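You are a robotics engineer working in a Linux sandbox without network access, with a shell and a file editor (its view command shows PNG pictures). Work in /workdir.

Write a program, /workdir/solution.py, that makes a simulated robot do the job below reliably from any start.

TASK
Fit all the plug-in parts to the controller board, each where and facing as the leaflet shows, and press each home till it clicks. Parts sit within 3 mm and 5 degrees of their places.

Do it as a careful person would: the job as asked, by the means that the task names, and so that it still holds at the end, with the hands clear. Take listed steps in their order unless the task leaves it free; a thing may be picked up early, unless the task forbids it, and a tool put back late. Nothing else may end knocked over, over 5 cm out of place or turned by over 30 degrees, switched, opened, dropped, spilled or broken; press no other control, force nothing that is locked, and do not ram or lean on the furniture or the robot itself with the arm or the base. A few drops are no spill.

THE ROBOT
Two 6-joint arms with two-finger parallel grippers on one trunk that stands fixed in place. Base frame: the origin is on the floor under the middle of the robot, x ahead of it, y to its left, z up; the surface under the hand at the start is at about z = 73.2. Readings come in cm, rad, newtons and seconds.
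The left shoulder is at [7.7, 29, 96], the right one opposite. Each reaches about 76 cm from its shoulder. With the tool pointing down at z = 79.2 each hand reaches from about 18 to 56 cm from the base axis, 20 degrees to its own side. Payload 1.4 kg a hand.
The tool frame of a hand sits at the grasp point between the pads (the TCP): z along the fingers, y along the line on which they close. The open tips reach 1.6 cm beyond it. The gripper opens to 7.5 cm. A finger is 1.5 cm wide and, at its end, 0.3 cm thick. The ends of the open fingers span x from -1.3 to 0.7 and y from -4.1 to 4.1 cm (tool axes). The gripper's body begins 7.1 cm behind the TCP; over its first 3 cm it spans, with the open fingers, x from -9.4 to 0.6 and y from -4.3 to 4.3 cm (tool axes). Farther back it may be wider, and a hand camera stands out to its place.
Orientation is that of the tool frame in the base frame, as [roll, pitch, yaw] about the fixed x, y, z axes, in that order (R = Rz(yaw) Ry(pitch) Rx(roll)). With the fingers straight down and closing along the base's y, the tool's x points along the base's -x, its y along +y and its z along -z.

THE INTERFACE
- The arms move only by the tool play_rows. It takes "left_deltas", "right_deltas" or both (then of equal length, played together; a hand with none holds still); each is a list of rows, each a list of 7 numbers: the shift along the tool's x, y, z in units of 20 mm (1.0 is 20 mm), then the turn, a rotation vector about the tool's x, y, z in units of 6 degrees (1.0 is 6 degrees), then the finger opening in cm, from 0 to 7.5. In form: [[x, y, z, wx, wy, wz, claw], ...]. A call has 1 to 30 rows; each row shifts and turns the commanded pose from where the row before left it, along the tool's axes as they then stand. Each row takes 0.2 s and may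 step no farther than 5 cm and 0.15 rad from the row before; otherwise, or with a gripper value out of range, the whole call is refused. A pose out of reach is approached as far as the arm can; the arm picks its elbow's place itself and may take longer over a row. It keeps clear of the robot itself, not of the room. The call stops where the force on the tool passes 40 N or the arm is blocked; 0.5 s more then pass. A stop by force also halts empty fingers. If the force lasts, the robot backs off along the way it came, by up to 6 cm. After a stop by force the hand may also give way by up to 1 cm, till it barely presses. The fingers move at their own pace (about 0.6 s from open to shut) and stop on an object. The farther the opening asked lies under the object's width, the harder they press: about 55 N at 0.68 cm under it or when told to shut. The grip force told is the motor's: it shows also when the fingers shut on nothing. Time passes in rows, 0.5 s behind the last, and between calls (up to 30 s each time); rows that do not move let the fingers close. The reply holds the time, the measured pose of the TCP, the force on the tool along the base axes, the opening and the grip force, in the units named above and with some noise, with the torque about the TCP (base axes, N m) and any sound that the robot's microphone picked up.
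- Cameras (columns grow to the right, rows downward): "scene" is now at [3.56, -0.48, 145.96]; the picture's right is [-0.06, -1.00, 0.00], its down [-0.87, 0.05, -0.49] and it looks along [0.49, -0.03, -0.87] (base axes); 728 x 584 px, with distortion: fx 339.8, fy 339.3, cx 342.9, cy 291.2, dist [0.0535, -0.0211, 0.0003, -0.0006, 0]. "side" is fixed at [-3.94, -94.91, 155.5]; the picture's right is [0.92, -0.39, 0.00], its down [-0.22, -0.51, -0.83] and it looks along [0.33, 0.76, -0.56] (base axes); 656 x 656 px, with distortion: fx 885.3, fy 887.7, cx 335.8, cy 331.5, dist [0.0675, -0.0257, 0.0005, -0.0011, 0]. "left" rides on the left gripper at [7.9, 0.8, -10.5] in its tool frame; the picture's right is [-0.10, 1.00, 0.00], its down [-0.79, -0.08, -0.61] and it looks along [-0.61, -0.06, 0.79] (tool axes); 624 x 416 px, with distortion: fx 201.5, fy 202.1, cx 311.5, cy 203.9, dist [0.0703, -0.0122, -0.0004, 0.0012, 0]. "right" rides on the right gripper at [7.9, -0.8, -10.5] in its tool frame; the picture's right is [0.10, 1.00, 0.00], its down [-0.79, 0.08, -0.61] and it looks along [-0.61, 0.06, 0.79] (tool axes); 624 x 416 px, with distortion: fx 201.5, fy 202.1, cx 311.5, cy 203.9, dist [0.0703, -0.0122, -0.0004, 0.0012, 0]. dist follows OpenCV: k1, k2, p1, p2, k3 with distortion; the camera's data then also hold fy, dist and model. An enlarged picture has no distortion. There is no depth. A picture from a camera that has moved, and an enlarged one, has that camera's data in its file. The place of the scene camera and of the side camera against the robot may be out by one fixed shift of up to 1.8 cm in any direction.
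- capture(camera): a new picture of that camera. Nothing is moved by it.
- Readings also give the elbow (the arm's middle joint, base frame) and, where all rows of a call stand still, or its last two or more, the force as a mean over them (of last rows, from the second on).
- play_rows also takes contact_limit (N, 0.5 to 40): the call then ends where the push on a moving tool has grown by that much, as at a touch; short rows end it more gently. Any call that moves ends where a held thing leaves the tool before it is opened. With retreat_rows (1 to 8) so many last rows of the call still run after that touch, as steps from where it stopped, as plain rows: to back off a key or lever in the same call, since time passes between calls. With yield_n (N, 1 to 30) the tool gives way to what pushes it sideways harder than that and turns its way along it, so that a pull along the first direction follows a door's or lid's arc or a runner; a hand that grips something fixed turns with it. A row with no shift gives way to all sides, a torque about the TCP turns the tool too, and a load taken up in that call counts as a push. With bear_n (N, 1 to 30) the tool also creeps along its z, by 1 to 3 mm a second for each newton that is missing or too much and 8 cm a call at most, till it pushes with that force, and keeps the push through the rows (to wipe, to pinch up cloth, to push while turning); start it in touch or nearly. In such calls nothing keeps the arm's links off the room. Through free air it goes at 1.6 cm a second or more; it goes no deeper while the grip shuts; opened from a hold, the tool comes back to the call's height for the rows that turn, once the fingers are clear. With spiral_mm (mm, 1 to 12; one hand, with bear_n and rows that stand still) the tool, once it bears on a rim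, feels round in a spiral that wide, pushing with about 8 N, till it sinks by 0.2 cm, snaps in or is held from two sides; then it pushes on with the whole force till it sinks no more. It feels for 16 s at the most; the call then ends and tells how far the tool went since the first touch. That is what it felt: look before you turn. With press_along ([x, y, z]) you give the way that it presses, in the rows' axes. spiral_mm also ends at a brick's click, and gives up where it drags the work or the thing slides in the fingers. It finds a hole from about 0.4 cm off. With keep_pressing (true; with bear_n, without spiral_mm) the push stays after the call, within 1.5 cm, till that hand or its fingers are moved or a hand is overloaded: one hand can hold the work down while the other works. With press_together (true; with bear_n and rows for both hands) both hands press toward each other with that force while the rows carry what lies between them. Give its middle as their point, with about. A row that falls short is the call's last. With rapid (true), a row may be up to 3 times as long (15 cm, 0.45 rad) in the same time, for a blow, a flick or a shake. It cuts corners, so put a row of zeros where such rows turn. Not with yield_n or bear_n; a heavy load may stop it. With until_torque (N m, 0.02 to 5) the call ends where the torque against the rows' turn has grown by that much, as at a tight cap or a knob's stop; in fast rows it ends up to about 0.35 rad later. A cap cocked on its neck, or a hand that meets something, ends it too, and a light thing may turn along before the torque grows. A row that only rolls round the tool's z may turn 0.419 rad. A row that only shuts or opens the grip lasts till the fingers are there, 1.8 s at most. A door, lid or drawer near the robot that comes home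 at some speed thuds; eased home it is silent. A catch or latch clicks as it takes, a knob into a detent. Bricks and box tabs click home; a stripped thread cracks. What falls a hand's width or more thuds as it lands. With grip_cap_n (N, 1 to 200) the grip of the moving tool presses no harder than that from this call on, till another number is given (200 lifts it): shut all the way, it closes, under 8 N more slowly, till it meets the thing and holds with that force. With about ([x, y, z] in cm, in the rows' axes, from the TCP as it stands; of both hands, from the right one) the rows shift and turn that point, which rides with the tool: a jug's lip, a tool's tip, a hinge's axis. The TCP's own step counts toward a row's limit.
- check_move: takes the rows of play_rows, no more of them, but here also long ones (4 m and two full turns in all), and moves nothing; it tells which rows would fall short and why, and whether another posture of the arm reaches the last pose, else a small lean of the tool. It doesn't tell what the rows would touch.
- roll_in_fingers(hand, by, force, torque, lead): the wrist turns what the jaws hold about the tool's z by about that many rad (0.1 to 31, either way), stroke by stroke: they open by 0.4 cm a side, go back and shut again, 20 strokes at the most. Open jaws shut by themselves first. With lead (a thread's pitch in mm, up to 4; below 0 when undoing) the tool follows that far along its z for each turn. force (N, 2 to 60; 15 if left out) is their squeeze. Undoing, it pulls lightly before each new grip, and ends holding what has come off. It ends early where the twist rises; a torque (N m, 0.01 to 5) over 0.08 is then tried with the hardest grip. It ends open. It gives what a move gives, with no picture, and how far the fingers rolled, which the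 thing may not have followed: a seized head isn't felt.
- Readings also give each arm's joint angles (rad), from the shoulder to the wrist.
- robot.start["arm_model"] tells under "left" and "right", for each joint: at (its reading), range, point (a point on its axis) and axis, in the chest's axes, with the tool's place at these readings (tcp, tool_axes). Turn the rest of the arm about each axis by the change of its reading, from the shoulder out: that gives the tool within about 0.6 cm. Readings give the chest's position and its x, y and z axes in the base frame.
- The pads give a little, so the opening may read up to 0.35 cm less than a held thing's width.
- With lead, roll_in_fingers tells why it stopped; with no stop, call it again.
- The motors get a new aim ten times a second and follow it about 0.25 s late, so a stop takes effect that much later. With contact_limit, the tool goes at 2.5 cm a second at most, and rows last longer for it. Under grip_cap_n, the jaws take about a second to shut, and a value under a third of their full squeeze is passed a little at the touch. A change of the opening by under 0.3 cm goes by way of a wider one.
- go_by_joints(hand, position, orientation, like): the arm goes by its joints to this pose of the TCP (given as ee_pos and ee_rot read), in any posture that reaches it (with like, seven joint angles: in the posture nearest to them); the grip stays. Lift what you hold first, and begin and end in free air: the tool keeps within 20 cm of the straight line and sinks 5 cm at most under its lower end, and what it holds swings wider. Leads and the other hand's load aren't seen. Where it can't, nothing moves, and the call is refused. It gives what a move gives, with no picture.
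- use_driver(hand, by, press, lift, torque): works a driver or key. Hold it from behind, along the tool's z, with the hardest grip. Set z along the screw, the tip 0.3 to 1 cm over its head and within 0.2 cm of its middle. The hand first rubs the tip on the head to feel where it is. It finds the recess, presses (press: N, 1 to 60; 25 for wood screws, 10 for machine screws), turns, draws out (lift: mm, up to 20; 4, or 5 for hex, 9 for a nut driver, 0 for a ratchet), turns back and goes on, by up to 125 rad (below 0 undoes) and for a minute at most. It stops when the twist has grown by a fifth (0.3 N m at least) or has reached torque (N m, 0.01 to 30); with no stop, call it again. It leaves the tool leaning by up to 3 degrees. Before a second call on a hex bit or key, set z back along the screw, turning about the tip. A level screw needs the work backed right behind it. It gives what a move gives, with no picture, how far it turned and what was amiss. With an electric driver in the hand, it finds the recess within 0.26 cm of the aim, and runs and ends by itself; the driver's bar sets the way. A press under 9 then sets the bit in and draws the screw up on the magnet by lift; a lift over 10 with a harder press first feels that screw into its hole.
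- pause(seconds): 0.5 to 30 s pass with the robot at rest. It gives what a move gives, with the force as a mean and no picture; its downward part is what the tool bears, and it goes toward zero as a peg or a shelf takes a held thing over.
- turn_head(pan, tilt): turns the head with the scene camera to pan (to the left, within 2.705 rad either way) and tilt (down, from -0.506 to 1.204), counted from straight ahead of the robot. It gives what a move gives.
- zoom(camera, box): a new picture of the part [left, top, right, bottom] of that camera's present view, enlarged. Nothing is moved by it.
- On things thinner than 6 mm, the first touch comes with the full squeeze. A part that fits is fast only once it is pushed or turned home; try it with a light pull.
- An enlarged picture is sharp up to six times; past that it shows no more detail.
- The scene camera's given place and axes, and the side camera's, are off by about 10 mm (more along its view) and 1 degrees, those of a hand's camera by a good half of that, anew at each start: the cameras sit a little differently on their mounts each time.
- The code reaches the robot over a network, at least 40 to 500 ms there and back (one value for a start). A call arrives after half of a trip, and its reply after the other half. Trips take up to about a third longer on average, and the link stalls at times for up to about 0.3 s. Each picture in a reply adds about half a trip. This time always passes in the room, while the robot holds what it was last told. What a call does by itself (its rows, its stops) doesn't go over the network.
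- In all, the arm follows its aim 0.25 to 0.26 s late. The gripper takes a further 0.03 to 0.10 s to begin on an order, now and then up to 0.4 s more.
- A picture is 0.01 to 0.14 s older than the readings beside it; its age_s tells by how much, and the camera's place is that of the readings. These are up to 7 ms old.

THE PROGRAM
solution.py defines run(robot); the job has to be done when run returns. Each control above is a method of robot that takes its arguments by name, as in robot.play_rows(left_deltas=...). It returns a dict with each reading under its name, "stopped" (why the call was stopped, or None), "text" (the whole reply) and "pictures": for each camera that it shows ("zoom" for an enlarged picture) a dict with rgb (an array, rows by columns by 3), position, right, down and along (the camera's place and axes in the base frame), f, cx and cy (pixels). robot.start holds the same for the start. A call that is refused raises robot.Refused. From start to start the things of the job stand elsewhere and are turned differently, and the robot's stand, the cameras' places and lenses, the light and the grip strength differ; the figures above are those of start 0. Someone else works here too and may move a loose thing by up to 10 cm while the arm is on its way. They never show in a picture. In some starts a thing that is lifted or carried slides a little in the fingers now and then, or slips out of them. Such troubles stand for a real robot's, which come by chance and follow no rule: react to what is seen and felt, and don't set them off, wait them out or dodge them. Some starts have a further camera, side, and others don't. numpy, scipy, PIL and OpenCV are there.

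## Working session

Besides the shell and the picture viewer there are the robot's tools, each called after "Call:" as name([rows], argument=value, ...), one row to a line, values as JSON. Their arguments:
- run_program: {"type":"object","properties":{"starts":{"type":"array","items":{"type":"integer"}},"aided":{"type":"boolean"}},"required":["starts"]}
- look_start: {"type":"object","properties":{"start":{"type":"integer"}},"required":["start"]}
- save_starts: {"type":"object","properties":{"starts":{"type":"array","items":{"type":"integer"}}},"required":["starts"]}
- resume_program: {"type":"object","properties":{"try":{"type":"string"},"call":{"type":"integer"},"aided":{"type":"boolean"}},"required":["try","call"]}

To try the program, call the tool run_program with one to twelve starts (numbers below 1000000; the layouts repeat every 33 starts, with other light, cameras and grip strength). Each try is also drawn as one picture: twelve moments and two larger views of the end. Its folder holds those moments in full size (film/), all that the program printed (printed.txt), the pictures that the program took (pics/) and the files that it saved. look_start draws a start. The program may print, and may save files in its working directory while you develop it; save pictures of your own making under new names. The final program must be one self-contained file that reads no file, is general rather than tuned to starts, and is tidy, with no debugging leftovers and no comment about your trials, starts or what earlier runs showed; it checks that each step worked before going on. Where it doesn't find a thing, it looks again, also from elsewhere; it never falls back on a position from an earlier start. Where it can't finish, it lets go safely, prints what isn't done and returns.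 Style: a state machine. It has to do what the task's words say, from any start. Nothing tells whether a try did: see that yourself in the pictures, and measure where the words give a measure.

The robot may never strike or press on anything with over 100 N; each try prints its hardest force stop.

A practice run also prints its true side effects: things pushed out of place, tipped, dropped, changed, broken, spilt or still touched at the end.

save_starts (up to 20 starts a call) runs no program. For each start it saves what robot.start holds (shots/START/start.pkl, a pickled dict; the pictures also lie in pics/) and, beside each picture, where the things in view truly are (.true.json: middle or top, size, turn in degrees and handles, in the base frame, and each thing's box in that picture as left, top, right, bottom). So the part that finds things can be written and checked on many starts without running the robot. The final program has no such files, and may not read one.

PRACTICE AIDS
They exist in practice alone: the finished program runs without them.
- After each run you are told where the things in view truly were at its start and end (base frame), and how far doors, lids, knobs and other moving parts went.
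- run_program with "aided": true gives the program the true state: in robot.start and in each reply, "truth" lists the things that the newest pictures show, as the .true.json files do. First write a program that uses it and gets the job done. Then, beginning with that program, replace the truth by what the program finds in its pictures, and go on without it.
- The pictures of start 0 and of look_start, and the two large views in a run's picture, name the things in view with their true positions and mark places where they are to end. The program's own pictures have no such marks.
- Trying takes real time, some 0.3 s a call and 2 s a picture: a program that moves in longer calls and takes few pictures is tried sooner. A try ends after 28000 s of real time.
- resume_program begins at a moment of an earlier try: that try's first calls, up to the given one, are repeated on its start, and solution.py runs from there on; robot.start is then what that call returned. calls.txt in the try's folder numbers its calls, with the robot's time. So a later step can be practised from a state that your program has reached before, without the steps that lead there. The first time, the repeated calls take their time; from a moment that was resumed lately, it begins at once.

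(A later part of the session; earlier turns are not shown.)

```bash
cd /workdir; cat src/job.py
```

```text
from moves import *

# ---------------------------------------------------------------- the job's states

class Job:
    """Each state does one step, checks it and gives the next state."""

    # The most tries at one step, twists at a stuck part, and setbacks without a fresh choice between them.
    TRIES, STROKES, SETBACKS = 24, 70, 4

    def __init__(self, robot):
        self.robot = robot
        self.arms = [Arm(robot, hand) for hand in SIDE]
        self.arms[0].partner, self.arms[1].partner = self.arms[::-1]
        self.loose = [Part(KINDS[name]) for _, name, _ in STEPS]
        self.fitted, self.given_up = {}, set()
        self.tries = [0] * len(STEPS)
        self.bench = self.calibration = self.board_model = self.head_view = None
        self.part = self.due = self.planner = self.plan = self.hold = self.seen = self.gains = self.q = self.way = None
        self.step = self.presses = self.setbacks = 0

    def run(self):
        """Go through the states. A step that is refused, or whose sums don't work out, is a setback like any other."""
        state = self.begin
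        while state is not None:
            try:
                state = state()
            except (Trouble, self.robot.Refused, ValueError, IndexError, cv2.error) as trouble:
                print("Setback:", trouble)
                self.setbacks += 1
                state = self.recover if self.setbacks < self.SETBACKS else self.finish if self.setbacks == self.SETBACKS else None
        for k, (name, kind, _) in enumerate(STEPS):
            if k not in self.fitted:
                print("Not done: the %s (%s)." % (kind, name))

    # ------------------------------------------------------------ helpers

    def others(self, part):
        return [p for p in self.loose + list(self.fitted.values()) if p is not part and p.T is not None]

    def seats(self, step):
        seat = self.bench.board.T @ pose(None, STEPS[step][2])
        return [seat, seat @ pose(rz(math.pi))][:1 + KINDS[STEPS[step][1]].reversible]

    def step_of(self, part):
        """The first open step for a part's kind."""
        return next(k for k, step in enumerate(STEPS) if step[1] == part.kind.name and k not in self.fitted)

    def planner_for(self, part, due, without=None):
        others = [p for p in self.others(part) if p is not without]
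        return Planner(self.arms, self.bench, part, others, self.seats(self.step_of(part)), due)

    def travel(self, arm, goal, **options):
        held = self.hold if self.hold is not None and self.hold.arm is arm else None
        relief = self.bench.relief.with_things(self.others(self.hold and self.hold.part))
        if held:
            options["load"] = held.load
        travel(arm, relief, self.bench.table, goal, pace=1.2 if held else 1.8, **options)

    def parked(self, arm):
        return np.abs(arm.joints - PARK).max() < 0.2

    def park(self, arm):
        if not self.parked(arm):
            self.travel(arm, forward(arm.hand, PARK), rest=0)
        if arm.adrift and self.parked(arm):
            arm.jump(PARK)

    def over_board(self, part, margin):
        P = apply(inv(self.bench.board.T) @ part.T, part.model.points(*part.model.edge_points(0.5)[:2]))
        return bool(np.all(np.abs(P[:, :2]) < BOARD.hi[0, :2] + margin, axis=1).any())

    def stuck(self, part):
        """Whether a part reaches both over and under the board."""
        heights = apply(part.T, part.model.corners)[:, 2] - self.bench.board.T[2, 3]
        return self.over_board(part, 0.1) and heights.min() < -0.5 and heights.max() > 0

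    def rested(self, part, T):
        """A pose as a hand sees it, brought to the height of what the part lies on."""
        corners = apply(T, part.model.corners)
        gap, height = (corners[:, 2] - self.bench.relief.at(corners)).min(), corners[:, 2].min() - self.bench.table
        if abs(gap) > 0.55:
            in_the_open = self.bench.relief.at(corners, 0.3).max() < self.bench.table + 0.1
            gap = height if in_the_open else min(height, 0)
        return shifted(T, -UP * gap)

    def check_hold(self):
        hold, model = self.hold, self.part.model
        if not hold.see(hold.arm.look(apply(hold.T, model.centre), zoom_for(model, 15))):
            raise Trouble("the %s isn't in the fingers as it should be" % self.part.kind.name)

    def survey(self):
        """Take the head camera's enlarged picture of the bench and find the board in it."""
        for pan, tilt in ((0.0, 1.05), (0.0, 0.95), (0.25, 1.1), (-0.25, 1.1)):
            self.robot.turn_head(pan=pan, tilt=tilt)
            lens, tiles = self.robot.start["pictures"]["scene"], []
            half = np.array(lens["rgb"].shape[1::-1]) / SURVEY_F / 2
            for middle in itertools.product((-0.6, -0.19, 0.22, 0.63), (-0.135, 0.2)):
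                frame = np.concatenate([middle - half, middle + half]) * lens["f"] + [lens["cx"], lens["cy"]] * 2
                tiles.append(Picture.of(self.robot.zoom(camera="scene", box=frame.round().astype(int).tolist())["pictures"]["zoom"]))
            picture = stitch(tiles)
            board = find_board(picture) if self.head_view is None else self.board_again(picture)
            if board.support > 0.4:
                if self.head_view is None:
                    self.gains = white_gains(picture, board.T)
                picture.balance(self.gains)
                self.head_view = picture, board.T
                return True
        return False

    def board_again(self, picture):
        earlier, C = self.head_view
        return find_near(self.board_model, picture, inv(picture.T) @ earlier.T @ C, 12, prior=information(0.01, 0.5), pixels=4.0)

    # ------------------------------------------------------------ getting ready

    def begin(self):
        for arm in self.arms:
            arm.jump(PARK)
        if not self.survey():
            print("The board is not to be seen.")
            return self.finish
        picture, C = self.head_view
        T = picture.T @ C
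        board = pose(rz(math.atan2(T[1, 0], T[0, 0])), (*T[:2, 3], TABLE_GUESS + BOARD_HEIGHT))
        self.bench, self.board_model = Bench(picture, board @ inv(C), board), BOARD
        self.calibration = Calibration(self.arms, board)
        return self.calibrate

    def calibrate(self):
        """Learn each arm's errors from views of the board."""
        for arm in self.arms:
            good, gains = 0, []
            for k, view in enumerate(views_of(arm, self.bench.relief, self.bench.board.T[:3, 3], 27)):
                self.travel(arm, view, rest=2)
                picture = arm.look(None, 2.4)
                if k == 0:
                    arm.find_fingers([picture])
                    arm.add_fingers(picture)
                turns = (0,) if good > 1 else (0, -0.06, 0.06, -0.12, 0.12)
                got = find_near(BOARD, picture, inv(arm.camera()) @ self.calibration.board, 30 if good > 1 else 90, turns)
                if got.support > 0.5:
                    self.calibration.add(arm, picture, got)
                    gains.append(white_gains(picture, got.T))
                    good += 1
                if good == 4:
                    break
            arm.gains = np.median([g for g in gains if g is not None] or [1.0], axis=0)
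            self.park(arm)
        self.calibration.fix_board()
        picture, C = self.head_view
        self.bench = Bench(picture, self.calibration.board @ inv(C), self.calibration.board)
        return self.find_parts

    def look_around(self):
        for arm in self.arms:
            self.park(arm)
        self.survey()
        return self.find_parts

    def find_parts(self):
        """Keep the loose parts that still lie where they were, and search for the others."""
        picture, C = self.head_view
        sweep = Sweep(picture, self.bench.board.T @ inv(C), self.bench, list(self.fitted.values()), 85.0)
        for part in self.loose:
            if part.T is not None and not sweep.confirm(part):
                part.T = None
        missing = [part for part in self.loose if part.T is None]
        sweep.find(missing)
        for part in missing:
            part.T = part.T if part.T is None else self.rested(part, part.T)
        return self.choose

    def search(self):
        """Look over the bench from close by for a part that the head's camera hasn't found."""
        self.tries[self.step] += 2
        part = next(p for p in self.loose if p.kind.name == STEPS[self.step][1])
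        board, table = self.bench.board.T, self.bench.table
        places = [np.array([x, y, table]) for x, y in grid((26, board[1, 3] - 40), (63, board[1, 3] + 41), 18).reshape(-1, 2)]
        last = part.misses[-1][0] if part.misses else self.bench.foams[0].middle if self.bench.foams else board[:3, 3]
        known = [p for p in self.others(part) if p not in self.loose or p.kind.colour != part.kind.colour]
        while places:
            place = places.pop(int(np.argmin([np.linalg.norm(p - last) for p in places])))
            arm = self.arms[int(place[1] < 0)]
            for view in views_of(arm, self.bench.relief, place, 24)[:part.searches % 5 + 1][-1:]:
                self.park(arm.partner)
                self.travel(arm, view, claw=7.5, rest=2)
                sweep = Sweep(arm.look(place, 2.4), arm.camera(), self.bench, known, 26.0)
                if not sweep.find([part]) and part.score > max(Sweep.SURE - 0.12 * part.searches, 0.8):
                    part.T = self.rested(part, part.T)
                    for other in self.others(part):
                        if other not in known and np.linalg.norm(other.middle - part.middle) < 1.5:
                            other.T = None
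                    return self.choose
                part.T = None
        part.searches += 1
        return self.look_around

    # ------------------------------------------------------------ choosing

    def choose(self):
        """First clear the board of loose parts, then take the leaflet's next step."""
        open_steps = [k for k in range(len(STEPS)) if k not in self.fitted and k not in self.given_up]
        if not open_steps:
            return self.finish
        self.step, self.setbacks = open_steps[0], 0
        kind = STEPS[self.step][1]
        if self.tries[self.step] >= self.TRIES:
            self.given_up.add(self.step)
            return self.choose
        placed = [part for part in self.loose if part.T is not None]
        in_the_way = [part for part in placed if self.over_board(part, 0.5) and part.moves < 6]
        if in_the_way:
            self.part, self.due = max(in_the_way, key=lambda p: p.middle[2] - 9 * self.stuck(p) - 3 * p.moves), False
            self.part.moves += 1
            return self.approach
        parts = [part for part in placed if part.kind.name == kind]
        if not parts:
            return self.search
        self.part, self.due = min(parts, key=lambda p: self.planner_for(p, True).pick_up().cost), True
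        return self.approach

    def plan_pick(self, ready=None):
        """The plan for the chosen part, liking the arm that is ready; if there is none, one for the part in its way."""
        def bias(arm, grasps):
            tools, costs = self.part.T @ grasps.G, 0.0
            if self.stuck(self.part):
                off_centre = np.linalg.norm(apply(self.part.T, grasps.contact)[:, :2] - self.part.middle[:2], axis=1)
                costs = 8 * (1 + tools[:, 2, 2]) + 2 * off_centre + 2 * grasps.cost + 3 * (np.abs(arm.solve(tools)[:, 5]) > 1.6)
            views = tools[:, :3] @ np.append(CAMERA_PLACE - (0, 0, BACK_OFF), 1) - self.part.middle
            for eye in self.part.missed_from(self.part.middle):
                costs = costs + 5 * np.maximum(views @ unit(eye - self.part.middle) / np.linalg.norm(views, axis=1), 0) ** 12
            return costs + 1.5 * (ready is not None) * ((arm is not ready) | ~alike(tools, back(arm.tool, -BACK_OFF)))

        self.planner = self.planner_for(self.part, self.due)
        plan = self.planner.pick_up(bias)
        if plan.cost < np.inf:
            return plan
        near = [p for p in self.others(self.part) if p in self.loose and p.moves < 6]
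        for blocker in sorted(near, key=lambda p: np.linalg.norm(p.middle - self.part.middle) - p.model.radius):
            if self.planner_for(self.part, self.due, blocker).pick_up().cost < np.inf:
                planner = self.planner_for(blocker, False)
                plan = planner.pick_up()
                if plan.cost < np.inf:
                    self.part, self.due, self.planner = blocker, False, planner
                    blocker.moves += 1
                    return plan
        return self.planner.free_up()

    # ------------------------------------------------------------ picking up

    def approach(self):
        """Bring a hand before the part and look at it from there, till the grasp suits what is seen."""
        self.plan = self.plan_pick()
        for _ in range(4):
            if self.plan.cost == np.inf:
                self.part.misses.append((self.part.middle, self.part.middle + UP))
                self.part.T = None
                raise Trouble("no way to pick up the " + self.part.kind.name)
            part, arm, grasp = self.part, self.plan.arm, self.plan.grasp
            self.park(arm.partner)
            self.travel(arm, back(part.T @ grasp.G[0], BACK_OFF), claw=min(grasp.width[0] + 2.0, 7.5), rest=2)
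            self.seen = locate(arm, part, self.bench, self.others(part))
            if self.seen is None:
                part.misses.append((part.middle, arm.camera()[:3, 3]))
                part.T = self.plan = None
                raise Trouble("the %s isn't where it was" % part.kind.name)
            height = apply(self.rested(part, self.seen), part.model.centre)[2]
            self.seen = at_height(arm.camera(), self.seen, part.model.centre, height, 0.5)
            drift = (apply(self.seen, part.model.centre) - part.middle) * (1, 1, 0)
            unmoved = np.linalg.norm(drift) < 1.0 and angle_between(self.seen, part.T) < 0.3
            part.T = self.rested(part, shifted(self.seen, -drift * unmoved))
            self.plan = self.plan_pick(arm)
            if self.part is part and self.plan.arm is arm and alike(part.T @ self.plan.grasp.G, back(arm.tool, -BACK_OFF))[0]:
                return self.shove if self.plan.action == "shove" else self.straddle
        raise Trouble("no steady view of the " + self.part.kind.name)

    def shove(self):
        """Push the part into the open with the fingertips. The next approach sees where it has got to."""
        part, arm, grasp = self.part, self.plan.arm, self.plan.grasp
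        tool, way = self.seen @ grasp.G[0], (self.plan.T - part.T)[:3, 3]
        point = apply(inv(grasp.G[0]), grasp.contact[0])
        self.come_down(shifted(tool, 0.8 * UP), 0.15, grasp.width[0])
        land(arm, pose(None, point), tool @ pose(None, point), 1.0)
        start = apply(arm.tool, point)
< truncated lines 286-328 >
...t, tolerance in enumerate((0.3, 0.3, 0.4) if self.plan.action in ("put", "drop") else (0.14, 0.14, 0.2, 0.3, 0.4)):
            if attempt:
                self.come_down(shifted(self.seen @ grasp.G[0], 0.6 * UP), 0.3, arm.claw)
            land(arm, tips, self.seen @ grasp.G[0] @ tips, 1.0)
            drift = (apply(self.seen, centre) - part.middle) * (1, 1, 0)
            picture, V = arm.look(apply(self.seen, centre), zoom_for(part.model, 14)), inv(arm.camera())
            picture.blockers += [(thing.model, V @ shifted(thing.T, drift)) for thing in [self.bench.board] + self.others(part)]
            got = find_near(part.model, picture, V @ self.seen, 25, prior=information(0.03, 0.2))
            if got.support < 0.33:
                break
            seen, gap = arm.camera() @ got.T, lowest(arm.tool) - floor
            beside = abs((inv(seen @ grasp.G[0] @ tips) @ arm.tool @ tips)[1, 3]) < (arm.claw - grasp.width[0]) / 2
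            if beside and gap > 0.7:
                raise Trouble("the fingers don't get down beside the " + part.kind.name)
            self.seen = at_height(arm.camera(), seen, centre, part.middle[2] + gap * (beside or gap < 0.3))
            if beside and abs((inv(self.seen @ grasp.G[0] @ tips) @ arm.tool @ tips)[0, 3]) < tolerance:
                break
        arm.push(arm.joints, apply(arm.tool, tips[:3, 3]), -0.5 * UP, 0)
        return self.grasp

    def grasp(self):
        part, arm, grasp = self.part, self.plan.arm, self.plan.grasp
        arm.shut(LIGHT_GRIP if self.plan.action == "drop" and not self.over_board(part, 0.3) else part.kind.squeeze(grasp.width[0]))
        if not (arm.holds(grasp.width[0]) or self.plan.action == "drop" and arm.width > 0.05):
            raise Trouble("the fingers missed the " + part.kind.name)
        self.hold = Hold(arm, part, grasp, self.seen)
        return self.loosen if self.stuck(part) else self.lift

    def lift(self):
        hold, arm, board = self.hold, self.hold.arm, self.bench.board.T
        start = arm.tool
        if self.plan.action == "drop" and not hold.strokes and self.over_board(self.part, 0.3) and self.part.middle[2] < board[2, 3]:
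            beyond = apply(inv(board), self.part.middle)[:2]
            k = int(np.argmax(np.abs(beyond) - BOARD.hi[0, :2]))
            arm.reach(shifted(start, 1.2 * np.sign(beyond[k]) * board[:3, k] + 0.3 * UP), pace=0.4)
        arm.reach(shifted(arm.tool, 3.5 * UP), pace=0.6)
        if arm.tool[2, 3] > start[2, 3] + 1.2:
            return self.put_down if self.plan.action == "drop" else self.inspect
        if self.over_board(self.part, 0.5) and hold.strokes < self.STROKES:
            return self.loosen
        arm.push(arm.joints, hold.T[:3, 3], 0 * UP, 1)
        self.part.T, self.hold = hold.T, None
        raise Trouble("the %s doesn't come up" % self.part.kind.name)

    def loosen(self):
        """Walk a part that is stuck in the board out over its edge, twisting it to and fro under a push."""
        hold, arm, board = self.hold, self.hold.arm, self.bench.board.T
        size = np.linalg.norm(self.part.model.high[:2])
        way = WayOut(self.planner.relief, board, size)
        tool, contact = arm.tool, apply(inv(hold.G), hold.grasp.contact[0])
        start = here = apply(tool, contact)
        while hold.strokes < self.STROKES:
            q = arm.solve(shifted(turned(tool, UP * 0.33 * (-1) ** hold.strokes, start), (*(here - start)[:2], 0)))
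            heading = board[:3, :3] @ way.heading(apply(inv(board), here))
            beyond = (np.abs(apply(inv(board), here)[:2]) - BOARD.hi[0, :2]).max()
            arm.push(q, here, 7 * heading + 8 * UP if beyond > 0 else 12 * heading)
            hold.strokes += 1
            before, here = here, apply(arm.tool, contact)
            if arm.width < 0.6 * hold.width:
                self.part.T = self.hold = None
                raise Trouble("the fingers have slipped off the " + self.part.kind.name)
            if here[2] > start[2] + 0.7 or np.linalg.norm(here - before) > 1.8 or beyond > size + 0.3:
                break
        return self.lift

    def inspect(self):
        """See how the part lies in the fingers."""
        self.check_hold()
        return self.decide

    def decide(self):
        hold = self.hold
        self.plan = self.planner.carry_on(hold.arm, hold.present_grasp, hold.lay)
        if self.plan.cost == np.inf or self.tries[self.step] >= self.TRIES:
            raise Trouble("no way on with the " + self.part.kind.name)
        return {"fit": self.align, "put": self.put_down, "pass": self.meet}[self.plan.action]

    # ------------------------------------------------------------ putting down and passing on

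    def put_down(self):
        hold, arm = self.hold, self.hold.arm
        tool = self.plan.T @ hold.G
        self.travel(arm, shifted(tool, 2 * UP))
        if arm.width < 0.25 * hold.width:
            raise Trouble("the %s has slipped" % self.part.kind.name)
        arm.reach(shifted(tool, -0.3 * UP), pace=0.35)
        self.part.T = self.rested(self.part, hold.T)
        self.let_go(arm, self.opening())
        self.tries[self.step] += 0.5 * self.due
        return self.choose

    def opening(self):
        """How far the fingers may open with the held part where it is planned to go."""
        return opening_for(self.planner.relief, self.part.model, self.plan.T, self.hold.G, self.hold.width + 0.1)

    def let_go(self, arm, claw, way=None):
        way = -arm.tool[:3, 2] if way is None else way
        arm.play([arm.aim] * 4, np.linspace(arm.width + 0.35, claw, 4))
        self.hold = None
        arm.reach(shifted(arm.tool, 1.5 * way), pace=0.4, rest=0)
        arm.reach(shifted(arm.tool, (BACK_OFF - 1.5) * way))

    def meet(self):
        """Hold the part out and bring the other hand before it."""
        hold, giver, taker, taken = self.hold, self.plan.arm, self.plan.taker, self.plan.taken
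        self.part.passes.append((self.plan.grasp.family[0], taken.family[0]))
        self.tries[self.step] += 0.3
        self.travel(giver, self.plan.T @ hold.G)
        self.check_hold()
        self.seen = hold.T
        if not taker.allows([taker.solve(back(self.seen @ taken.G[0], distance)) for distance in (10, BACK_OFF, 2, -0.6)]):
            return self.meet_otherwise
        self.travel(taker, back(self.seen @ taken.G[0], BACK_OFF), claw=min(taken.width[0] + TAKER_SPARE, 7.5), rest=2)
        return self.take

    def meet_otherwise(self):
        self.park(self.plan.taker)
        return self.decide

    def take(self):
        """Close in on the part by sight and grip it. Its distance is seen least well, so a further try varies that."""
        hold, taker, taken, model = self.hold, self.plan.taker, self.plan.taken, self.part.model
        depth, claw = TIP - apply(inv(taken.G[0]), taken.contact[0])[2], taker.claw
        for farther in (0.08, 0.4, -0.25):
            for reach, distance in ((1.2, 2 * depth + 0.7), (0.4, 0.0)):
                picture = taker.look(apply(self.seen, model.centre), zoom_for(model, 17))
                got = passed_in(picture, inv(taker.camera()) @ self.seen, hold, reach)
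                if got.support < 0.33:
                    break
                self.seen = taker.camera() @ shifted(got.T, farther * unit(apply(got.T, model.centre)))
                taker.reach(back(self.seen @ taken.G[0], distance), 0.15, pace=0.5)
            miss = apply(taker.tool, (0, 0, TIP)) - apply(self.seen @ taken.G[0], (0, 0, TIP))
            self.way = way_apart(hold.arm, taker)
            if got.support >= 0.33 and np.linalg.norm(miss) < 0.45 and self.way is not None:
                taker.shut(self.part.kind.squeeze(taken.width[0]))
                if taker.holds(taken.width[0], 0.15):
                    return self.hand_over
                taker.grip(claw)
            taker.reach(back(self.seen @ taken.G[0], 3.0), pace=0.6)
            self.check_hold()
            if self.way is None:
                break
        return self.meet_otherwise

    def hand_over(self):
        hold, giver = self.hold, self.plan.arm
        passed = Hold(self.plan.taker, self.part, self.plan.taken, self.seen)
        passed.lay = hold.lay
        self.let_go(giver, hold.width + GIVER_SPARE + 0.1, self.way)
        self.hold = passed
        self.park(giver)
        if not self.parked(giver):
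            raise Trouble("the hands don't get apart")
        return self.inspect

    # ------------------------------------------------------------ fitting

    def sight(self, reach):
        """Look at the held part and the board together, and note the pose of the part's seat as this arm sees it."""
        hold, arm, model = self.hold, self.hold.arm, self.part.model
        picture = arm.look((apply(hold.T, model.centre) + 2 * self.plan.T[:3, 3]) / 3, zoom_for(model, 16))
        if not hold.see(picture):
            raise Trouble("the %s has slipped" % self.part.kind.name)
        C = inv(arm.camera()) @ self.seen @ inv(self.plan.T) @ self.bench.board.T
        got = board_in(self.board_model, picture, C, apply(inv(self.bench.board.T), self.plan.T[:3, 3]), reach)
        if got.support < 0.3:
            raise Trouble("the board is hidden")
        self.seen = arm.camera() @ got.T @ inv(self.bench.board.T) @ self.plan.T

    def align(self):
        hold, arm, kind = self.hold, self.hold.arm, self.part.kind
        self.seen, self.presses = self.plan.T, 0
        if kind.squeeze(hold.width) < FULL_GRIP:
            arm.shut(FULL_GRIP)
        above = self.seen @ pose(None, UP * (kind.depth + 1.8))
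        for _ in range(2):
            self.travel(arm, above @ hold.G, rest=2)
            if np.linalg.norm((hold.T - above)[:3, 3]) < 1.7:
                self.sight(0.8)
                return self.set_on
            if arm.reply["stopped"]:
                break
        raise Trouble("the hand doesn't get over the socket")

    def set_on(self):
        """Set the pins lightly on the socket, leaning against the misses so far, till the picture shows them in its mouth."""
        hold, arm, kind, drift = self.hold, self.hold.arm, self.part.kind, np.zeros(3)
        for _ in range(10):
            if angle_between(hold.G, self.plan.grasp.G[0]) > 0.2:
                self.tries[self.step] += 1
                return self.decide
            rim, arm.sounds = self.seen @ pose(None, UP * kind.depth), ""
            arm.reach(shifted(rim, 0.5 * UP - drift) @ hold.G, 0.35, pace=0.5)
            self.q = land(arm, inv(hold.G), shifted(rim, -drift), np.linalg.norm(kind.feet, axis=1).max())
            self.sight(0.4)
            rim = self.seen @ pose(None, UP * kind.depth)
            miss = (hold.T - rim)[:3, 3]
            if hold.touches(rim) > 0.35 or "snap" in arm.sounds:
                return self.press
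            drift = 0.8 * drift + 0.35 * np.clip(miss, -0.25, 0.25) * (1, 1, 0) * (abs(miss[2]) < 0.2)
            arm.reach(shifted(arm.tool, 1.0 * UP), pace=0.6, rest=0)
        raise Trouble("the %s doesn't find its socket" % kind.name)

    def press(self):
        """Press harder and harder till it clicks; the hardest only on a part that goes in."""
        hold, arm = self.hold, self.hold.arm
        start = arm.tool[2, 3]
        for force in (14, 19, 24, 29, 34, 38):
            overloaded = arm.reply["stopped"] and "blocked" not in arm.reply["stopped"]
            if "snap" in arm.sounds or overloaded or force > 25 + 2 * self.tries[self.step] and arm.tool[2, 3] > start - 0.25:
                break
            arm.push(self.q, hold.T[:3, 3], -force * UP)
        if "snap" in arm.sounds and not arm.reply["stopped"]:
            arm.push(self.q, hold.T[:3, 3], -19 * UP)
        arm.push(arm.joints, hold.T[:3, 3], -1 * UP, 1)
        if "snap" in arm.sounds:
            self.let_go(arm, self.opening())
            return self.verify
        hold.weigh(1 - 0.9 * hold.centred)
        self.tries[self.step] += 0.5
        self.presses += 1
        if self.presses > 2:
            raise Trouble("the %s doesn't click" % self.part.kind.name)
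        arm.reach(shifted(arm.tool, 1.5 * UP), pace=0.6)
        self.sight(0.4)
        return self.set_on

    def verify(self):
        """See that the part stays home, facing as it should, with the fingers off it."""
        part, arm, seat = self.part, self.plan.arm, inv(self.bench.board.T) @ self.plan.T
        picture = arm.look(self.seen[:3, 3], zoom_for(part.model, 19))
        C, fingers = inv(arm.camera()) @ self.seen, picture.blockers
        picture.blockers = fingers + [(part.model, C)]
        board = board_in(self.board_model, picture, C @ inv(seat), seat[:3, 3], 0.4).T
        picture.blockers = fingers + [(self.board_model, board)]
        got = find_near(part.model, picture, board @ seat, 8, prior=information(0.03, 0.15))
        got = turned_round(part.kind, picture, got.T) or got
        off = inv(board @ seat) @ got.T
        part.T = self.plan.T @ off
        if got.support < 0.33 or np.linalg.norm(apply(off, part.kind.feet) - part.kind.feet, axis=1).max() > 0.42:
            raise Trouble("the %s isn't home" % part.kind.name)
        part.T = self.plan.T
        self.loose.remove(part)
        self.fitted[self.step] = part
        self.board_model = board_with([STEPS[k] for k in self.fitted])
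        print("Fitted the %s (%s)." % (part.kind.name, STEPS[self.step][0]))
        return self.choose

    # ------------------------------------------------------------ trouble, and the end

    def recover(self):
        """Set down what is held, get the hands clear and look afresh."""
        if self.bench is None:
            return self.begin
        self.tries[self.step] += 1
        if self.plan is not None and self.plan.arm is not None:
            self.part.failed_grasps.append((self.plan.arm, self.plan.grasp.family[0]))
        if self.hold is not None and self.hold.arm.width < 0.05:
            self.hold = self.part.T = None
        for arm in self.arms:
            if not self.parked(arm) and (self.hold is None or self.hold.arm is not arm):
                arm.grip(min(max(arm.claw, arm.width + 0.7), 7.5))
                arm.reach(back(arm.tool, 3.5), pace=0.6)
                self.park(arm)
        if self.hold is not None:
            hold, arm = self.hold, self.hold.arm
            arm.reach(shifted(arm.tool, 2.5 * UP))
            self.plan = self.planner.set_down(arm, hold.present_grasp)
            if self.plan.cost < np.inf:
                self.put_down()
            else:
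                self.let_go(arm, min(hold.width + 1.5, 7.5))
            self.part.T = None
        self.plan = None
        return self.look_around

    def finish(self):
        """End with the hands empty and clear."""
        if self.hold is not None:
            self.let_go(self.hold.arm, min(self.hold.width + 1.5, 7.5))
        if self.bench is not None:
            for arm in self.arms:
                self.park(arm)


def run(robot):
    Job(robot).run()
```

```bash
cd /workdir; cat src/plan.py
```

```text
from finder import *

# ---------------------------------------------------------------- grasps

BACK_OFF = 4.5
LEANS, ROLLS = (-0.45, -0.22, 0, 0.25, 0.5, 0.68, 0.82), (0, -0.25, 0.25, -0.45, 0.45)


class Grasps:
    """Ways to hold a part: the tool's pose G in the part's frame, the middle of the pads' contact there,
    the width held, how poor the hold is, and a family number shared by those that are turned alike."""

    def __init__(self, G, contact, width, cost, family):
        self.G, self.contact, self.width, self.cost, self.family = G, contact, width, cost, family

    def __len__(self):
        return len(self.G)

    def __getitem__(self, index):
        return Grasps(*(a[index] for a in (self.G, self.contact, self.width, self.cost, self.family)))


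def placed_points(T, width, points):
    """The x, y and z of gripper points for each of several tool poses and openings."""
    T = T.astype(np.float32)
    spread = T[:, :3, 1:2] * np.asarray(width, np.float32).reshape(-1, 1, 1) / 2
    return (np.concatenate([T[:, :3, :3], spread], 2) @ points.T + T[:, :3, 3:]).transpose(1, 0, 2)


def clash(model, G, width):
    """Whether the gripper would be inside a part, for each of several poses in the part's frame and openings."""
    x, y, z = placed_points(G, width, np.vstack([TIP_POINTS, BODY_POINTS]))
    return np.any([((x > x0) & (x < x1) & (y > y0) & (y < y1) & (z > z0) & (z < z1)).any(1)
                   for (x0, y0, z0), (x1, y1, z1) in zip(model.lo, model.hi) if min(x1 - x0, y1 - y0) > 0.1], axis=0)


def tip_places(low, high, axis, R):
    """Places of the TCP for gripping a box along an axis with the tool turned by R, more and less deep."""
    lead = max((k for k in range(3) if k != axis), key=lambda k: abs(R[k, 2]))
    side, way = 3 - axis - lead, np.sign(R[lead, 2])
    corner = max(way * (R[lead, 0] * x + R[lead, 2] * TIP) for x in FINGER[0][1:3])
    pad = R[side] @ (-0.2, 0, TIP - 0.3)
    near = (low if way > 0 else high)[lead]
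    extent = high[lead] - low[lead]
    depths = np.unique(np.minimum((0.5, 0.72, 1.0, 1.35), extent - 0.08)) if extent > 0.4 else np.array([extent, 0.5, 0.6])
    places = np.zeros((len(depths), 9, 3))
    places[..., axis] = (low[axis] + high[axis]) / 2
    places[..., lead] = near + way * (depths[:, None] - corner)
    places[..., side] = np.linspace(low[side] - 0.3, high[side] + 0.3, 9) - pad
    return places.reshape(-1, 3)


@functools.lru_cache(None)
def grasps_of(kind):
    pad = np.array([(x, 0, z) for z in np.arange(TIP - 0.04, -0.3, -0.08) for x in np.arange(*finger_section(z)[:2], 0.08)])
    found = []
    for spans, axes in kind.grips:
        low, high = np.array(spans[::2]), np.array(spans[1::2])
        for axis, step, flip in itertools.product(axes, range(24), (-1, 1)):
            across = np.eye(3)[axis]
            R = tool_frame(rot(step * math.pi / 12 * across) @ ((0, 0, -1) if axis < 2 else (0, 1, 0)), flip * across)
            for place in tip_places(low, high, axis, R):
                touching = pad @ R.T + place
                touching = touching[np.all((touching > low) & (touching < high), axis=1)]
                area = len(touching) * 0.08 ** 2
                if area > 0.115:
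                    found.append((pose(R, place), touching.mean(0), high[axis] - low[axis], 0.25 / min(area, 1.6),
                                  48 * axis + 2 * step + (flip > 0)))
    grasps = Grasps(*map(np.array, zip(*found)))
    grasps.cost += 0.3 * clash(kind.model, grasps.G @ pose(None, (0, 0, 0.3)), grasps.width + 0.1)
    grasps.cost += 0.5 * clash(kind.model, grasps.G, grasps.width + 2.0)
    return grasps[~clash(kind.model, grasps.G, grasps.width + 0.1)]


def reach_costs(arm, T, caution=0.0):
    """How awkward tool poses are for an arm, the way back from them included; infinite out of its reach.
    caution weighs the risk that a grasp turns out a little unlike its plan."""
    poses = [arm.solve(P) for P in (T, T @ pose(None, (0, 0, -BACK_OFF)))]
    margin = np.minimum(*(joint_margin(q - arm.errors[OFFSET]) for q in poses))
    room, spare = np.minimum(*map(arm.body_room, poses)), np.minimum(*map(slack, poses))
    costs = 0.05 / np.maximum(margin, 0.02) + 35 * np.maximum(0.08 - margin, 0) + 0.8 * np.maximum(4 - room, 0)
    costs += caution * (50 * np.maximum(0.07 - np.minimum(margin, spare), 0) + 1.5 * np.maximum(2.2 - room, 0))
    return np.where((margin > 0.012) & (spare > 0.002) & (room > 0.8), costs, np.inf)


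def slants(T):
    """How far from upright a hand's camera looks at the fingertips, for each tool pose."""
    return np.arccos(np.clip(T[:, 2, :3] @ unit(CAMERA_PLACE - (0, 0, TIP)), -1, 1))


def clearance(relief, T, width, points, margin):
    """How high the lowest of some gripper points is above what lies within a margin of it, for each tool pose."""
    x, y, z = placed_points(T, width, points)
    return (z - relief.heights_at(x, y, margin)).min(1)


def width_between_pads(points):
    """How wide the share of some points (tool axes) is that lies well between the pads. What is wider beside them squirts out."""
    x, y, z = points.T
    least, greatest = finger_section(z)[:2]
    y = y[(z < TIP - 0.1) & (x > least + 0.1) & (x < greatest - 0.1)]
    return np.ptp(y) if len(y) else 0.0


def opening_for(relief, model, T, G, width):
    """The widest opening that there is room for, around a part at the pose T with the tool at G in its frame."""
    for spare, margin in ((2.0, 0.8), (1.3, 0.5), (1.0, 0.3), (0.75, 0.3)):
        behind = clash(model, G[None], width + spare + 0.8)[0] and not clash(model, G[None], width + 0.6)[0]
        if clearance(relief, (T @ G)[None], width + spare, TIP_POINTS, margin)[0] > -0.1 and not behind:
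            return min(width + spare, 7.5)
    return width + 0.5


# ---------------------------------------------------------------- passing a part from hand to hand

GIVER_SPARE, TAKER_SPARE = 0.6, 0.9
MEETING_TURNS = Rotation.random(4000, random_state=0).as_matrix()


def gripper_gaps(giver, taker, points):
    """For each pair of grasps: the gap between the giver's gripper and some points of the taker's."""
    T = (np.linalg.inv(giver.G)[:, None] @ taker.G).reshape(-1, 4, 4)
    held = np.repeat(giver.width, len(taker)).astype(np.float32)[:, None]
    swept = points.copy()
    swept[:, 1] += np.where(np.abs(points[:, 1]) > 0, points[:, 3] * TAKER_SPARE / 2, 0)
    x, y, z = placed_points(T, np.tile(taker.width, len(giver)), swept)
    beside = np.abs(y) - held / 2
    beside -= np.clip(beside, 0, GIVER_SPARE / 2)
    gaps = [hull.gap(x, beside, z) for hull in FINGER_HULLS[1][:1 if points is TIP_POINTS else 3]]
    if points is not TIP_POINTS:
        gaps += [hull.gap(x, y, z) for hull in BODY_HULLS]
    return np.min([gap.min(1) for gap in gaps], axis=0).reshape(len(giver), len(taker))


def share_in_sight(model, watcher, holder):
    """How much of a part the camera of one grasp sees past the gripper of another."""
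    V = inv(shifted(pose(tool_frame((-0.5, 0, 0.87), (0, 1, 0))), CAMERA_PLACE + (0, 0, -2))) @ inv(watcher.G[0])
    P = apply(V, (model.outline + model.centre) / 2)
    hulls = gripper_hulls(V @ holder.G[0], holder.width[0])
    return np.mean(np.min([hull.depths(place, P / P[:, 2:]) for hull, place in hulls], axis=0) > P[:, 2] - 1.5)


# ---------------------------------------------------------------- what to do next with a part

class Plan:
    """An arm, its grasp, and what it does with the part: "fit", "put", "drop", "shove" or "pass" it, at or to the pose T."""

    def __init__(self, cost=np.inf, arm=None, grasp=None, action=None, T=None, taker=None, taken=None):
        self.cost, self.arm, self.grasp, self.action, self.T = cost, arm, grasp, action, T
        self.taker, self.taken = taker, taken


def cheapest(plans):
    return min(plans, key=lambda plan: plan.cost, default=Plan())


class Planner:
    """Finds the easiest way of bringing a part to one of its seats, or just out of the way if it isn't due."""

    PUTTING, PASSING = 2.0, 3.0

    def __init__(self, arms, bench, part, others, seats, due):
        self.arms, self.bench, self.part, self.seats, self.due = arms, bench, part, seats, due
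        self.relief = bench.relief.with_things(others)
        self.seat_relief = self.relief if due else bench.relief
        self.grasps = grasps_of(part.kind)
        self.fitting = {arm: self.fit_costs(arm, self.grasps).min(0) for arm in arms}
        self.stages, self.rests, self.meetings = {}, {}, {}

    def costs(self, arm, grasps, T, relief=None, caution=0.0):
        """How awkward each grasp is for an arm with the part at the pose T; infinite where it can't be had."""
        relief = relief or self.relief
        tools, costs = T @ grasps.G, np.full(len(grasps), np.inf)
        k = np.flatnonzero((tools[:, 2, 2] < -0.55) & (np.abs(tools[:, 2, 1]) < 0.66))
        costs[k] = grasps.cost[k] + reach_costs(arm, tools[k], caution)
        k = k[np.isfinite(costs[k])]
        k = k[clearance(relief, tools[k], grasps.width[k], BODY_POINTS, 0.8) > 0.4]
        tools, (x, y, z) = tools[k], placed_points(tools[k], grasps.width[k], TIP_POINTS)
        gaps = [(z - relief.heights_at(x, y, margin)).min(1) for margin in (0.1, 0.3, 0.6)]
        found = costs[k] + 0.8 * np.arccos(-np.maximum(tools[:, 2, 2], -1)) ** 2 + 1.2 * (slants(tools) - 0.82) ** 2
        found += np.where(gaps[0] > -0.03, 0, np.where(gaps[0] > -0.25, 4, np.inf)) + 1.2 * (gaps[1] < -0.03) + 0.3 * (gaps[2] < -0.03)
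        found += 0.1 * np.linalg.norm((grasps.contact[k] - self.part.model.centre) @ T[:2, :3].T, axis=1)
        for hand, family in self.part.failed_grasps:
            found += (1.0 if hand is arm else 0.4) * (1.5 * (grasps.family[k] == family) + (grasps.family[k] // 48 == family // 48))
        costs[:] = np.inf
        costs[k] = found
        return costs

    def fit_costs(self, arm, grasps):
        """The costs of pressing the part into each of its seats."""
        feet, contact = self.part.kind.feet[:, :2], grasps.contact[:, :2]
        off_centre = np.linalg.norm(contact - feet.mean(0), axis=1)
        overhang = np.linalg.norm(contact - np.clip(contact, feet.min(0), feet.max(0)), axis=1)
        edge_on = (np.abs(grasps.G[:, 1, 1]) > 0.7) * (not self.part.kind.stands)
        extra = 0.4 * off_centre + 0.6 * np.maximum(off_centre - 1, 0) + 8 * overhang + 0.3 * edge_on
        extra += np.arccos(np.clip(-grasps.G[:, 2, 2], -1, 1)) ** 2 + 50 * np.maximum(slants(grasps.G) - 0.9, 0) ** 2
        extra += 6.0 * (grasps.width < 0.3) + 4 * np.maximum(grasps.cost - 0.6, 0)
        return np.array([self.costs(arm, grasps, shifted(seat, (0, 0, -0.25)), self.seat_relief, grasps is self.grasps) + extra
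                         for seat in self.seats])

    def free_places(self, R):
        """Poses in which the part, tilted by R and turned about the upright, lies free on the table."""
        model, bench = self.part.model, self.bench
        free = cv2.distanceTransform((self.relief.heights < bench.table + 0.05).astype(np.uint8), cv2.DIST_L2, 3)
        free = Relief(free * Relief.CELL)
        front = max(bench.board.T[0, 3] - 19.5, 16.5)
        middles = apply(bench.board.T, np.pad(grid((-30, -16), (31, 16), 2.0).reshape(-1, 2), ((0, 0), (0, 1))))
        middles[:, 2] = bench.table - ((model.corners - model.centre) @ R[2]).min()
        body = np.vstack([(model.outline - model.centre) * (share, 1, 1) for share in (0, 0.33, 0.67, 1)])
        places = []
        for yaw in np.arange(8) * math.pi / 4:
            turn = rz(yaw) @ R
            spots = middles[:, None] + body @ turn.T
            room = np.minimum(free.at(spots), spots[..., 0] - front).min(1)
            for arm in self.arms:
                away = np.linalg.norm(middles[:, :2] - (31, 4 * SIDE[arm.hand]), axis=1)
                costs = np.where(room > 1.0, 3.0 / np.clip(room, 1, 5) - 0.2 + 0.03 * away, np.inf)
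                costs += 0.2 * (middles[:, 1] * SIDE[arm.hand] < 0)
                for _ in range(2):
                    k = costs.argmin()
                    if np.isfinite(costs[k]):
                        places.append((costs[k], pose(turn, middles[k] - turn @ model.centre)))
                    costs = np.where(np.linalg.norm(middles - middles[k], axis=1) < 9, np.inf, costs)
        return places

    def stages_for(self, rest):
        """Free places for one way of resting, each with its grasps' costs and the cost of going on from there."""
        if rest not in self.stages:
            places = self.free_places(self.part.kind.rests[rest])
            costs = {arm: np.array([self.costs(arm, self.grasps, T) for _, T in places]).reshape(-1, len(self.grasps))
                     for arm in self.arms}
            onward = np.full(len(places), 12.0)
            for arm in self.arms if places else ():
                onward = np.minimum(onward, (costs[arm] + self.fitting[arm]).min(1))
            for arm in self.arms if places and rest else ():
                onward = np.minimum(onward, costs[arm].min(1) + self.PASSING + self.PUTTING + 5)
                plan = self.passing(arm, self.grasps, costs[arm].min(0), self.fitting[arm.partner], onward.min() + 1)
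                if plan.arm:
                    before = np.array([self.costs(arm, plan.grasp, T)[0] for _, T in places])
                    onward = np.minimum(onward, plan.cost + before - before.min())
            self.stages[rest] = [(T, {arm: costs[arm][k] for arm in self.arms}, self.PUTTING + cost + onward[k])
                                 for k, (cost, T) in enumerate(places)]
        return self.stages[rest]

    def usable_rests(self, T):
        """The ways of resting to consider for a part that lay or lies at the pose T."""
        kind = self.part.kind
        nearest = int(np.argmax([rest[2] @ T[2, :3] for rest in kind.rests]))
        flattest = 1 + int(np.argmin([np.ptp(kind.model.corners @ rest[2]) for rest in kind.rests[1:]]))
        return {0, nearest} if kind.stands else {nearest or flattest, flattest}

    def put_costs(self, arm, grasps, rests):
        """For each grasp the least cost of putting the part down and going on, and the pose in which it does so."""
        stages = [stage for rest in rests for stage in self.stages_for(rest)]
        if not stages:
            return np.full(len(grasps), np.inf), [None] * len(grasps)
        costs = np.array([(known[arm] if grasps is self.grasps else self.costs(arm, grasps, shifted(T, (0, 0, 0.25)))) + onward
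                          for T, known, onward in stages])
        return costs.min(0), [stages[k][0] for k in costs.argmin(0)]

    def meeting(self, giver, given, taker, taken):
        """The cost of the best pose of the part for passing it between two grasps, and that pose."""
        key = giver.hand, given.family[0], taken.family[0]
        if key not in self.meetings:
            model, found = self.part.model, [(np.inf, None)]
            nearest = max(31, self.bench.board.T[0, 3] - 12), 0, 0
            for middle in np.add(nearest, ((0, 0, 13), (6, 0, 13), (1, 0, 19), (8, 0, 19), (5, 0, 25))):
                T = np.tile(np.eye(4), (len(MEETING_TURNS), 1, 1))
                T[:, :3, :3] = MEETING_TURNS
                T[:, :3, 3] = middle - MEETING_TURNS @ model.centre + (0, 0, self.bench.table)
                A, B = T @ given.G[0], T @ taken.G[0]
                k = np.flatnonzero(((A - B)[:, 1] @ (*-WRIST_TO_TCP, 1)) * SIDE[giver.hand] > 13)
                costs = reach_costs(giver, A[k]) + reach_costs(taker, B[k]) + 0.08 * (middle[2] - 13)
                for i in np.argsort(costs)[:20]:
                    P = apply(T[k[i]], model.outline)
                    room = clearance(self.relief, np.array([A[k[i]], B[k[i]]]), 5.0, BODY_POINTS, 2.0).min()
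                    if min(room, (P[:, 2] - self.relief.at(P, 2.0)).min()) > 2.5:
                        found.append((costs[i], T[k[i]]))
                        break
            self.meetings[key] = min(found, key=lambda f: f[0])
        return self.meetings[key]

    def passing(self, giver, grasps, before, after, limit):
        """The best plan under a limit that passes the part on, given the costs before and after for each grasp."""
        def families(grasps, costs):
            groups = [np.flatnonzero((grasps.family == f) & np.isfinite(costs)) for f in np.unique(grasps.family[np.isfinite(costs)])]
            return [(costs[k].min(), grasps[k], costs[k]) for k in groups]

        pairs = [(a[0] + b[0] + self.PASSING, a[1:], b[1:]) for a in families(grasps, before) for b in families(self.grasps, after)
                 if a[1].G[0, :3, 2] @ b[1].G[0, :3, 2] < 0.6]
        best, taker = Plan(limit), giver.partner
        for least, (given, cost_given), (taken, cost_taken) in sorted(pairs, key=lambda p: p[0])[:400]:
            if least + 0.4 > best.cost:
                break
            if gripper_gaps(given[:1], taken[:1], BODY_POINTS)[0, 0] < -0.8:
                continue
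            gaps = gripper_gaps(given, taken, TIP_POINTS)
            costs = np.where(gaps > 0.03, 30 * np.maximum(0.35 - gaps, 0) + 3 * np.maximum(0.7 - gaps, 0), np.inf) + cost_given[:, None] + cost_taken
            i, j = np.unravel_index(costs.argmin(), costs.shape)
            a, b, cost = given[[i]], taken[[j]], costs[i, j] + self.PASSING
            room = gripper_gaps(a, b, BODY_POINTS)[0, 0]
            cost += 1.2 * max(2.7 - room, 0) + 2.5 * self.part.passes.count((a.family[0], b.family[0]))
            cost += 3.0 * (self.part.kind.thin and min(a.width[0], b.width[0]) > 1)
            if cost + 0.3 > best.cost or room < 0.8:
                continue
            awkward, T = self.meeting(giver, a, taker, b)
            cost += awkward + 3.0 * (1 - share_in_sight(self.part.model, b, a))
            if cost < best.cost:
                best = Plan(cost, giver, a, "pass", T, taker, b)
        return best if best.arm else Plan()

    def plan(self, starts, lay):
        """The best plan. starts holds arms, grasps and the costs of getting them; lay is how the part last lay."""
        plans = []
        for arm, grasps, before in starts if self.due else ():
            costs = self.fit_costs(arm, grasps) + before
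            seat, k = np.unravel_index(costs.argmin(), costs.shape)
            plans.append(Plan(costs[seat, k], arm, grasps[[k]], "fit", self.seats[seat]))
        least = min(before.min() for _, _, before in starts) + min(costs.min() for costs in self.fitting.values())
        if cheapest(plans).cost < least + 3.0:
            return cheapest(plans)
        rests = self.usable_rests(lay)
        for arm, grasps, before in starts:
            costs, places = self.put_costs(arm, grasps, rests)
            k = np.argmin(costs + before)
            plans.append(Plan(costs[k] + before[k], arm, grasps[[k]], "put", places[k]))
        for arm, grasps, before in starts:
            after = self.put_costs(arm.partner, self.grasps, rests)[0]
            after = np.minimum(after, self.fitting[arm.partner]) if self.due else after
            plans.append(self.passing(arm, grasps, before, after, cheapest(plans).cost))
        return cheapest(plans)

    def pick_up(self, bias=None):
        """The best plan from where the part lies; bias(arm, grasps) gives further costs."""
        T = self.part.T
        return self.plan([(arm, self.grasps, self.costs(arm, self.grasps, T) + (bias(arm, self.grasps) if bias else 0))
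                          for arm in self.arms], T)

    def snatch(self):
        """The best plan that grips the part across whichever way there is room, to set it down in the open."""
        T, model = self.part.T, self.part.model
        points, found = apply(T, model.points(*model.edge_points(0.35)[:2])), []
        low, high = points[:, 2].min(), points[:, 2].max()
        level = T[:3, np.argmin(np.abs(T[2, :3]))]
        for step, lean, roll in itertools.product(range(24), LEANS, ROLLS):
            yaw = math.atan2(level[1], level[0]) + step * math.pi / 12
            R = rz(yaw) @ rx(roll) @ ry(math.pi - lean)
            skew = math.acos(min(np.abs(rz(yaw)[:, 1] @ T[:3, :3]).max(), 1))
            for aside in (-0.6, -0.3, 0.0, 0.3, 0.6):
                tip = self.part.middle + aside * rz(yaw)[:, 0]
                across = points[np.abs((points - tip) @ rz(yaw)[:, 0]) < 1.6] @ R[:, 1]
                width = np.ptp(across)
                drop = (width + 1) / 2 * abs(math.sin(roll))
                tip[2] = max(low + 0.08 + drop, high - 1.3 - drop) + 0.54 * abs(math.sin(lean))
                tip += R[:, 1] * ((across.max() + across.min()) / 2 - tip @ R[:, 1])
                tool = pose(R, tip - R @ (-0.09, 0, TIP))
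                if width < 6.5 and (roll == 0 or tip[2] + drop < high - 0.3):
                    wedge = np.clip(width - width_between_pads(apply(inv(tool), points)), 0, 0.5)
                    cost = abs(aside) + width + 4 * wedge + 12 * skew ** 2 + abs(lean) + 5 * abs(roll)
                    found.append((inv(T) @ tool, model.centre, width, cost, 144 + step))
        plans, grasps = [], Grasps(*map(np.array, zip(*found)))
        for arm in self.arms:
            costs = self.costs(arm, grasps, T)
            grasp = grasps[[costs.argmin()]]
            plans += [Plan(costs.min() + cost + self.costs(arm, grasp, place)[0], arm, grasp, "drop", place)
                      for cost, place in self.free_places(T[:3, :3])]
        return cheapest(plans)

    def pushers(self, points, way):
        """Poses of the fingertips on the table behind the part; the best have an edge or both tips level and square to the way."""
        T, found = self.part.T, []
        middle = apply(T, np.reshape(self.part.kind.grips[0][0], (3, 2)).mean(1))
        for turn, askew, lean, roll in itertools.product(range(4), (0, -0.35, 0.35), LEANS, ROLLS + (0.65, -0.65)):
            yaw, cant = math.atan2(way[1], way[0]) + turn * math.pi / 2 + askew, abs(lean if turn % 2 else roll)
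            R, claw = rz(yaw) @ rx(roll) @ ry(math.pi - lean), 0.2 if turn % 2 or cant > 0.3 else 0.8
            tips = placed_points(pose(R)[None], claw, TIP_POINTS)[:, 0].T
            lowest = tips[tips[:, 2] < tips[:, 2].min() + 0.3].mean(0)
            place = np.append(middle[:2] - lowest[:2], self.bench.table + 0.02 - tips[:, 2].min())
            front = ((tips + place)[tips[:, 2] + place[2] < points[:, 2].max() + 0.2] @ way).max()
            place -= way * (front + 0.3 - (points @ way).min())
            found.append((inv(T) @ pose(R, place), apply(inv(T), place + lowest), claw,
                          abs(lean) + abs(roll) + 2 * abs(askew) + 4 * cant, 192 + round(12 * yaw / math.pi) % 24))
        return Grasps(*map(np.array, zip(*found)))

    def shove(self):
        """The best plan that pushes the part over the table to where it can be gripped."""
        T, model = self.part.T, self.part.model
        points, plans = apply(T, model.points(*model.edge_points(0.5)[:2])), []
        for heading in np.arange(16) * math.pi / 8 if points[:, 2].min() < self.bench.table + 0.3 else ():
            way, ends = rz(heading)[:, 0], []
            for length in range(1, 13):
                if self.relief.at(points + length * way, 0.3).max() > self.bench.table + 0.1:
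                    break
                if length % 3 == 1 and length > 1:
                    onward = [self.costs(arm, self.grasps, shifted(T, (length + s) * way), caution=1.0).min()
                              for arm in self.arms for s in (-1.5, 0)]
                    ends.append((min(max(onward[:2]), max(onward[2:])) + 0.15 * length, length))
            cost, length = min(ends, default=(np.inf, 0))
            grasps = cost < np.inf and self.pushers(points, way)
            for arm in self.arms if grasps else ():
                costs = np.max([self.costs(arm, grasps, shifted(T, s * length * way), caution=1.0) for s in (0, 0.5, 1)], axis=0)
                plans.append(Plan(cost + costs.min(), arm, grasps[[costs.argmin()]], "shove", shifted(T, length * way)))
        return cheapest(plans)

    def free_up(self):
        """The best plan for a part that has no good grasp where it lies. A flat one is better pushed than snatched."""
        snatch, shove = self.snatch(), self.shove()
        shove.cost += -4.0 if self.part.kind.thin else 5.0
        return cheapest([snatch, shove])

    def set_down(self, arm, grasp):
        """The best plan that sets a held part down, however it then lies."""
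        plans = []
        for lean in (0.0, 0.4):
            for cost, place in self.free_places(ry(math.pi - lean) @ grasp.G[0, :3, :3].T):
                tool = place @ grasp.G
                place = shifted(place, (0, 0, max(0.1 - clearance(self.relief, tool, grasp.width, TIP_POINTS, 0.1)[0], 0)))
                plans.append(Plan(cost + self.costs(arm, grasp, place)[0], arm, grasp, "drop", place))
        return cheapest(plans)

    def carry_on(self, arm, grasp, lay):
        """The best plan for the part in an arm's grasp."""
        return self.plan([(arm, grasp, np.zeros(1))], lay)


# ---------------------------------------------------------------- the way out for a part that is stuck in the board

class WayOut:
    """The easiest ways between the sockets to the board's edge, in the board's frame."""

    CELL, LOW, HIGH = 0.2, np.array([-14.0, -11.0]), np.array([14.0, 11.0])
    MOVES = [(i, j) for i in (-1, 0, 1) for j in (-1, 0, 1) if i or j]

    def __init__(self, relief, board, size):
        spots = grid(self.LOW, self.HIGH, self.CELL).transpose(1, 0, 2)
        heights = relief.at(apply(board, np.pad(spots, ((0, 0), (0, 0), (0, 1)))), 0.1) - board[2, 3]
        room = cv2.distanceTransform((heights < 0.2).astype(np.uint8), cv2.DIST_L2, 5) * self.CELL
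        below = np.linalg.norm(spots[:, :, None] - STANDOFFS, axis=3).min(2)
        toll = 1 + 25 * np.maximum(1.35 - room, 0) ** 2 + 25 * np.maximum(1.8 - below, 0) ** 2
        self.costs = np.where((np.abs(spots) - BOARD.hi[0, :2]).max(2) > size + 0.6, 0.0, 1e6)
        for _ in range(150):
            for move in self.MOVES:
                self.costs = np.minimum(self.costs, np.roll(self.costs, move, (0, 1)) + toll * math.hypot(*move))

    def heading(self, point):
        """The way to go from a point."""
        start = cell = np.clip(((point[:2] - self.LOW) / self.CELL).round().astype(int), 6, np.array(self.costs.shape) - 7)
        for _ in range(5):
            if self.costs[tuple(cell)] > 0:
                cell = cell + min(self.MOVES, key=lambda move: self.costs[tuple(cell + move)])
        return unit(np.append(cell - start + 0.01 * point[:2] / (9, 6), 0))
```

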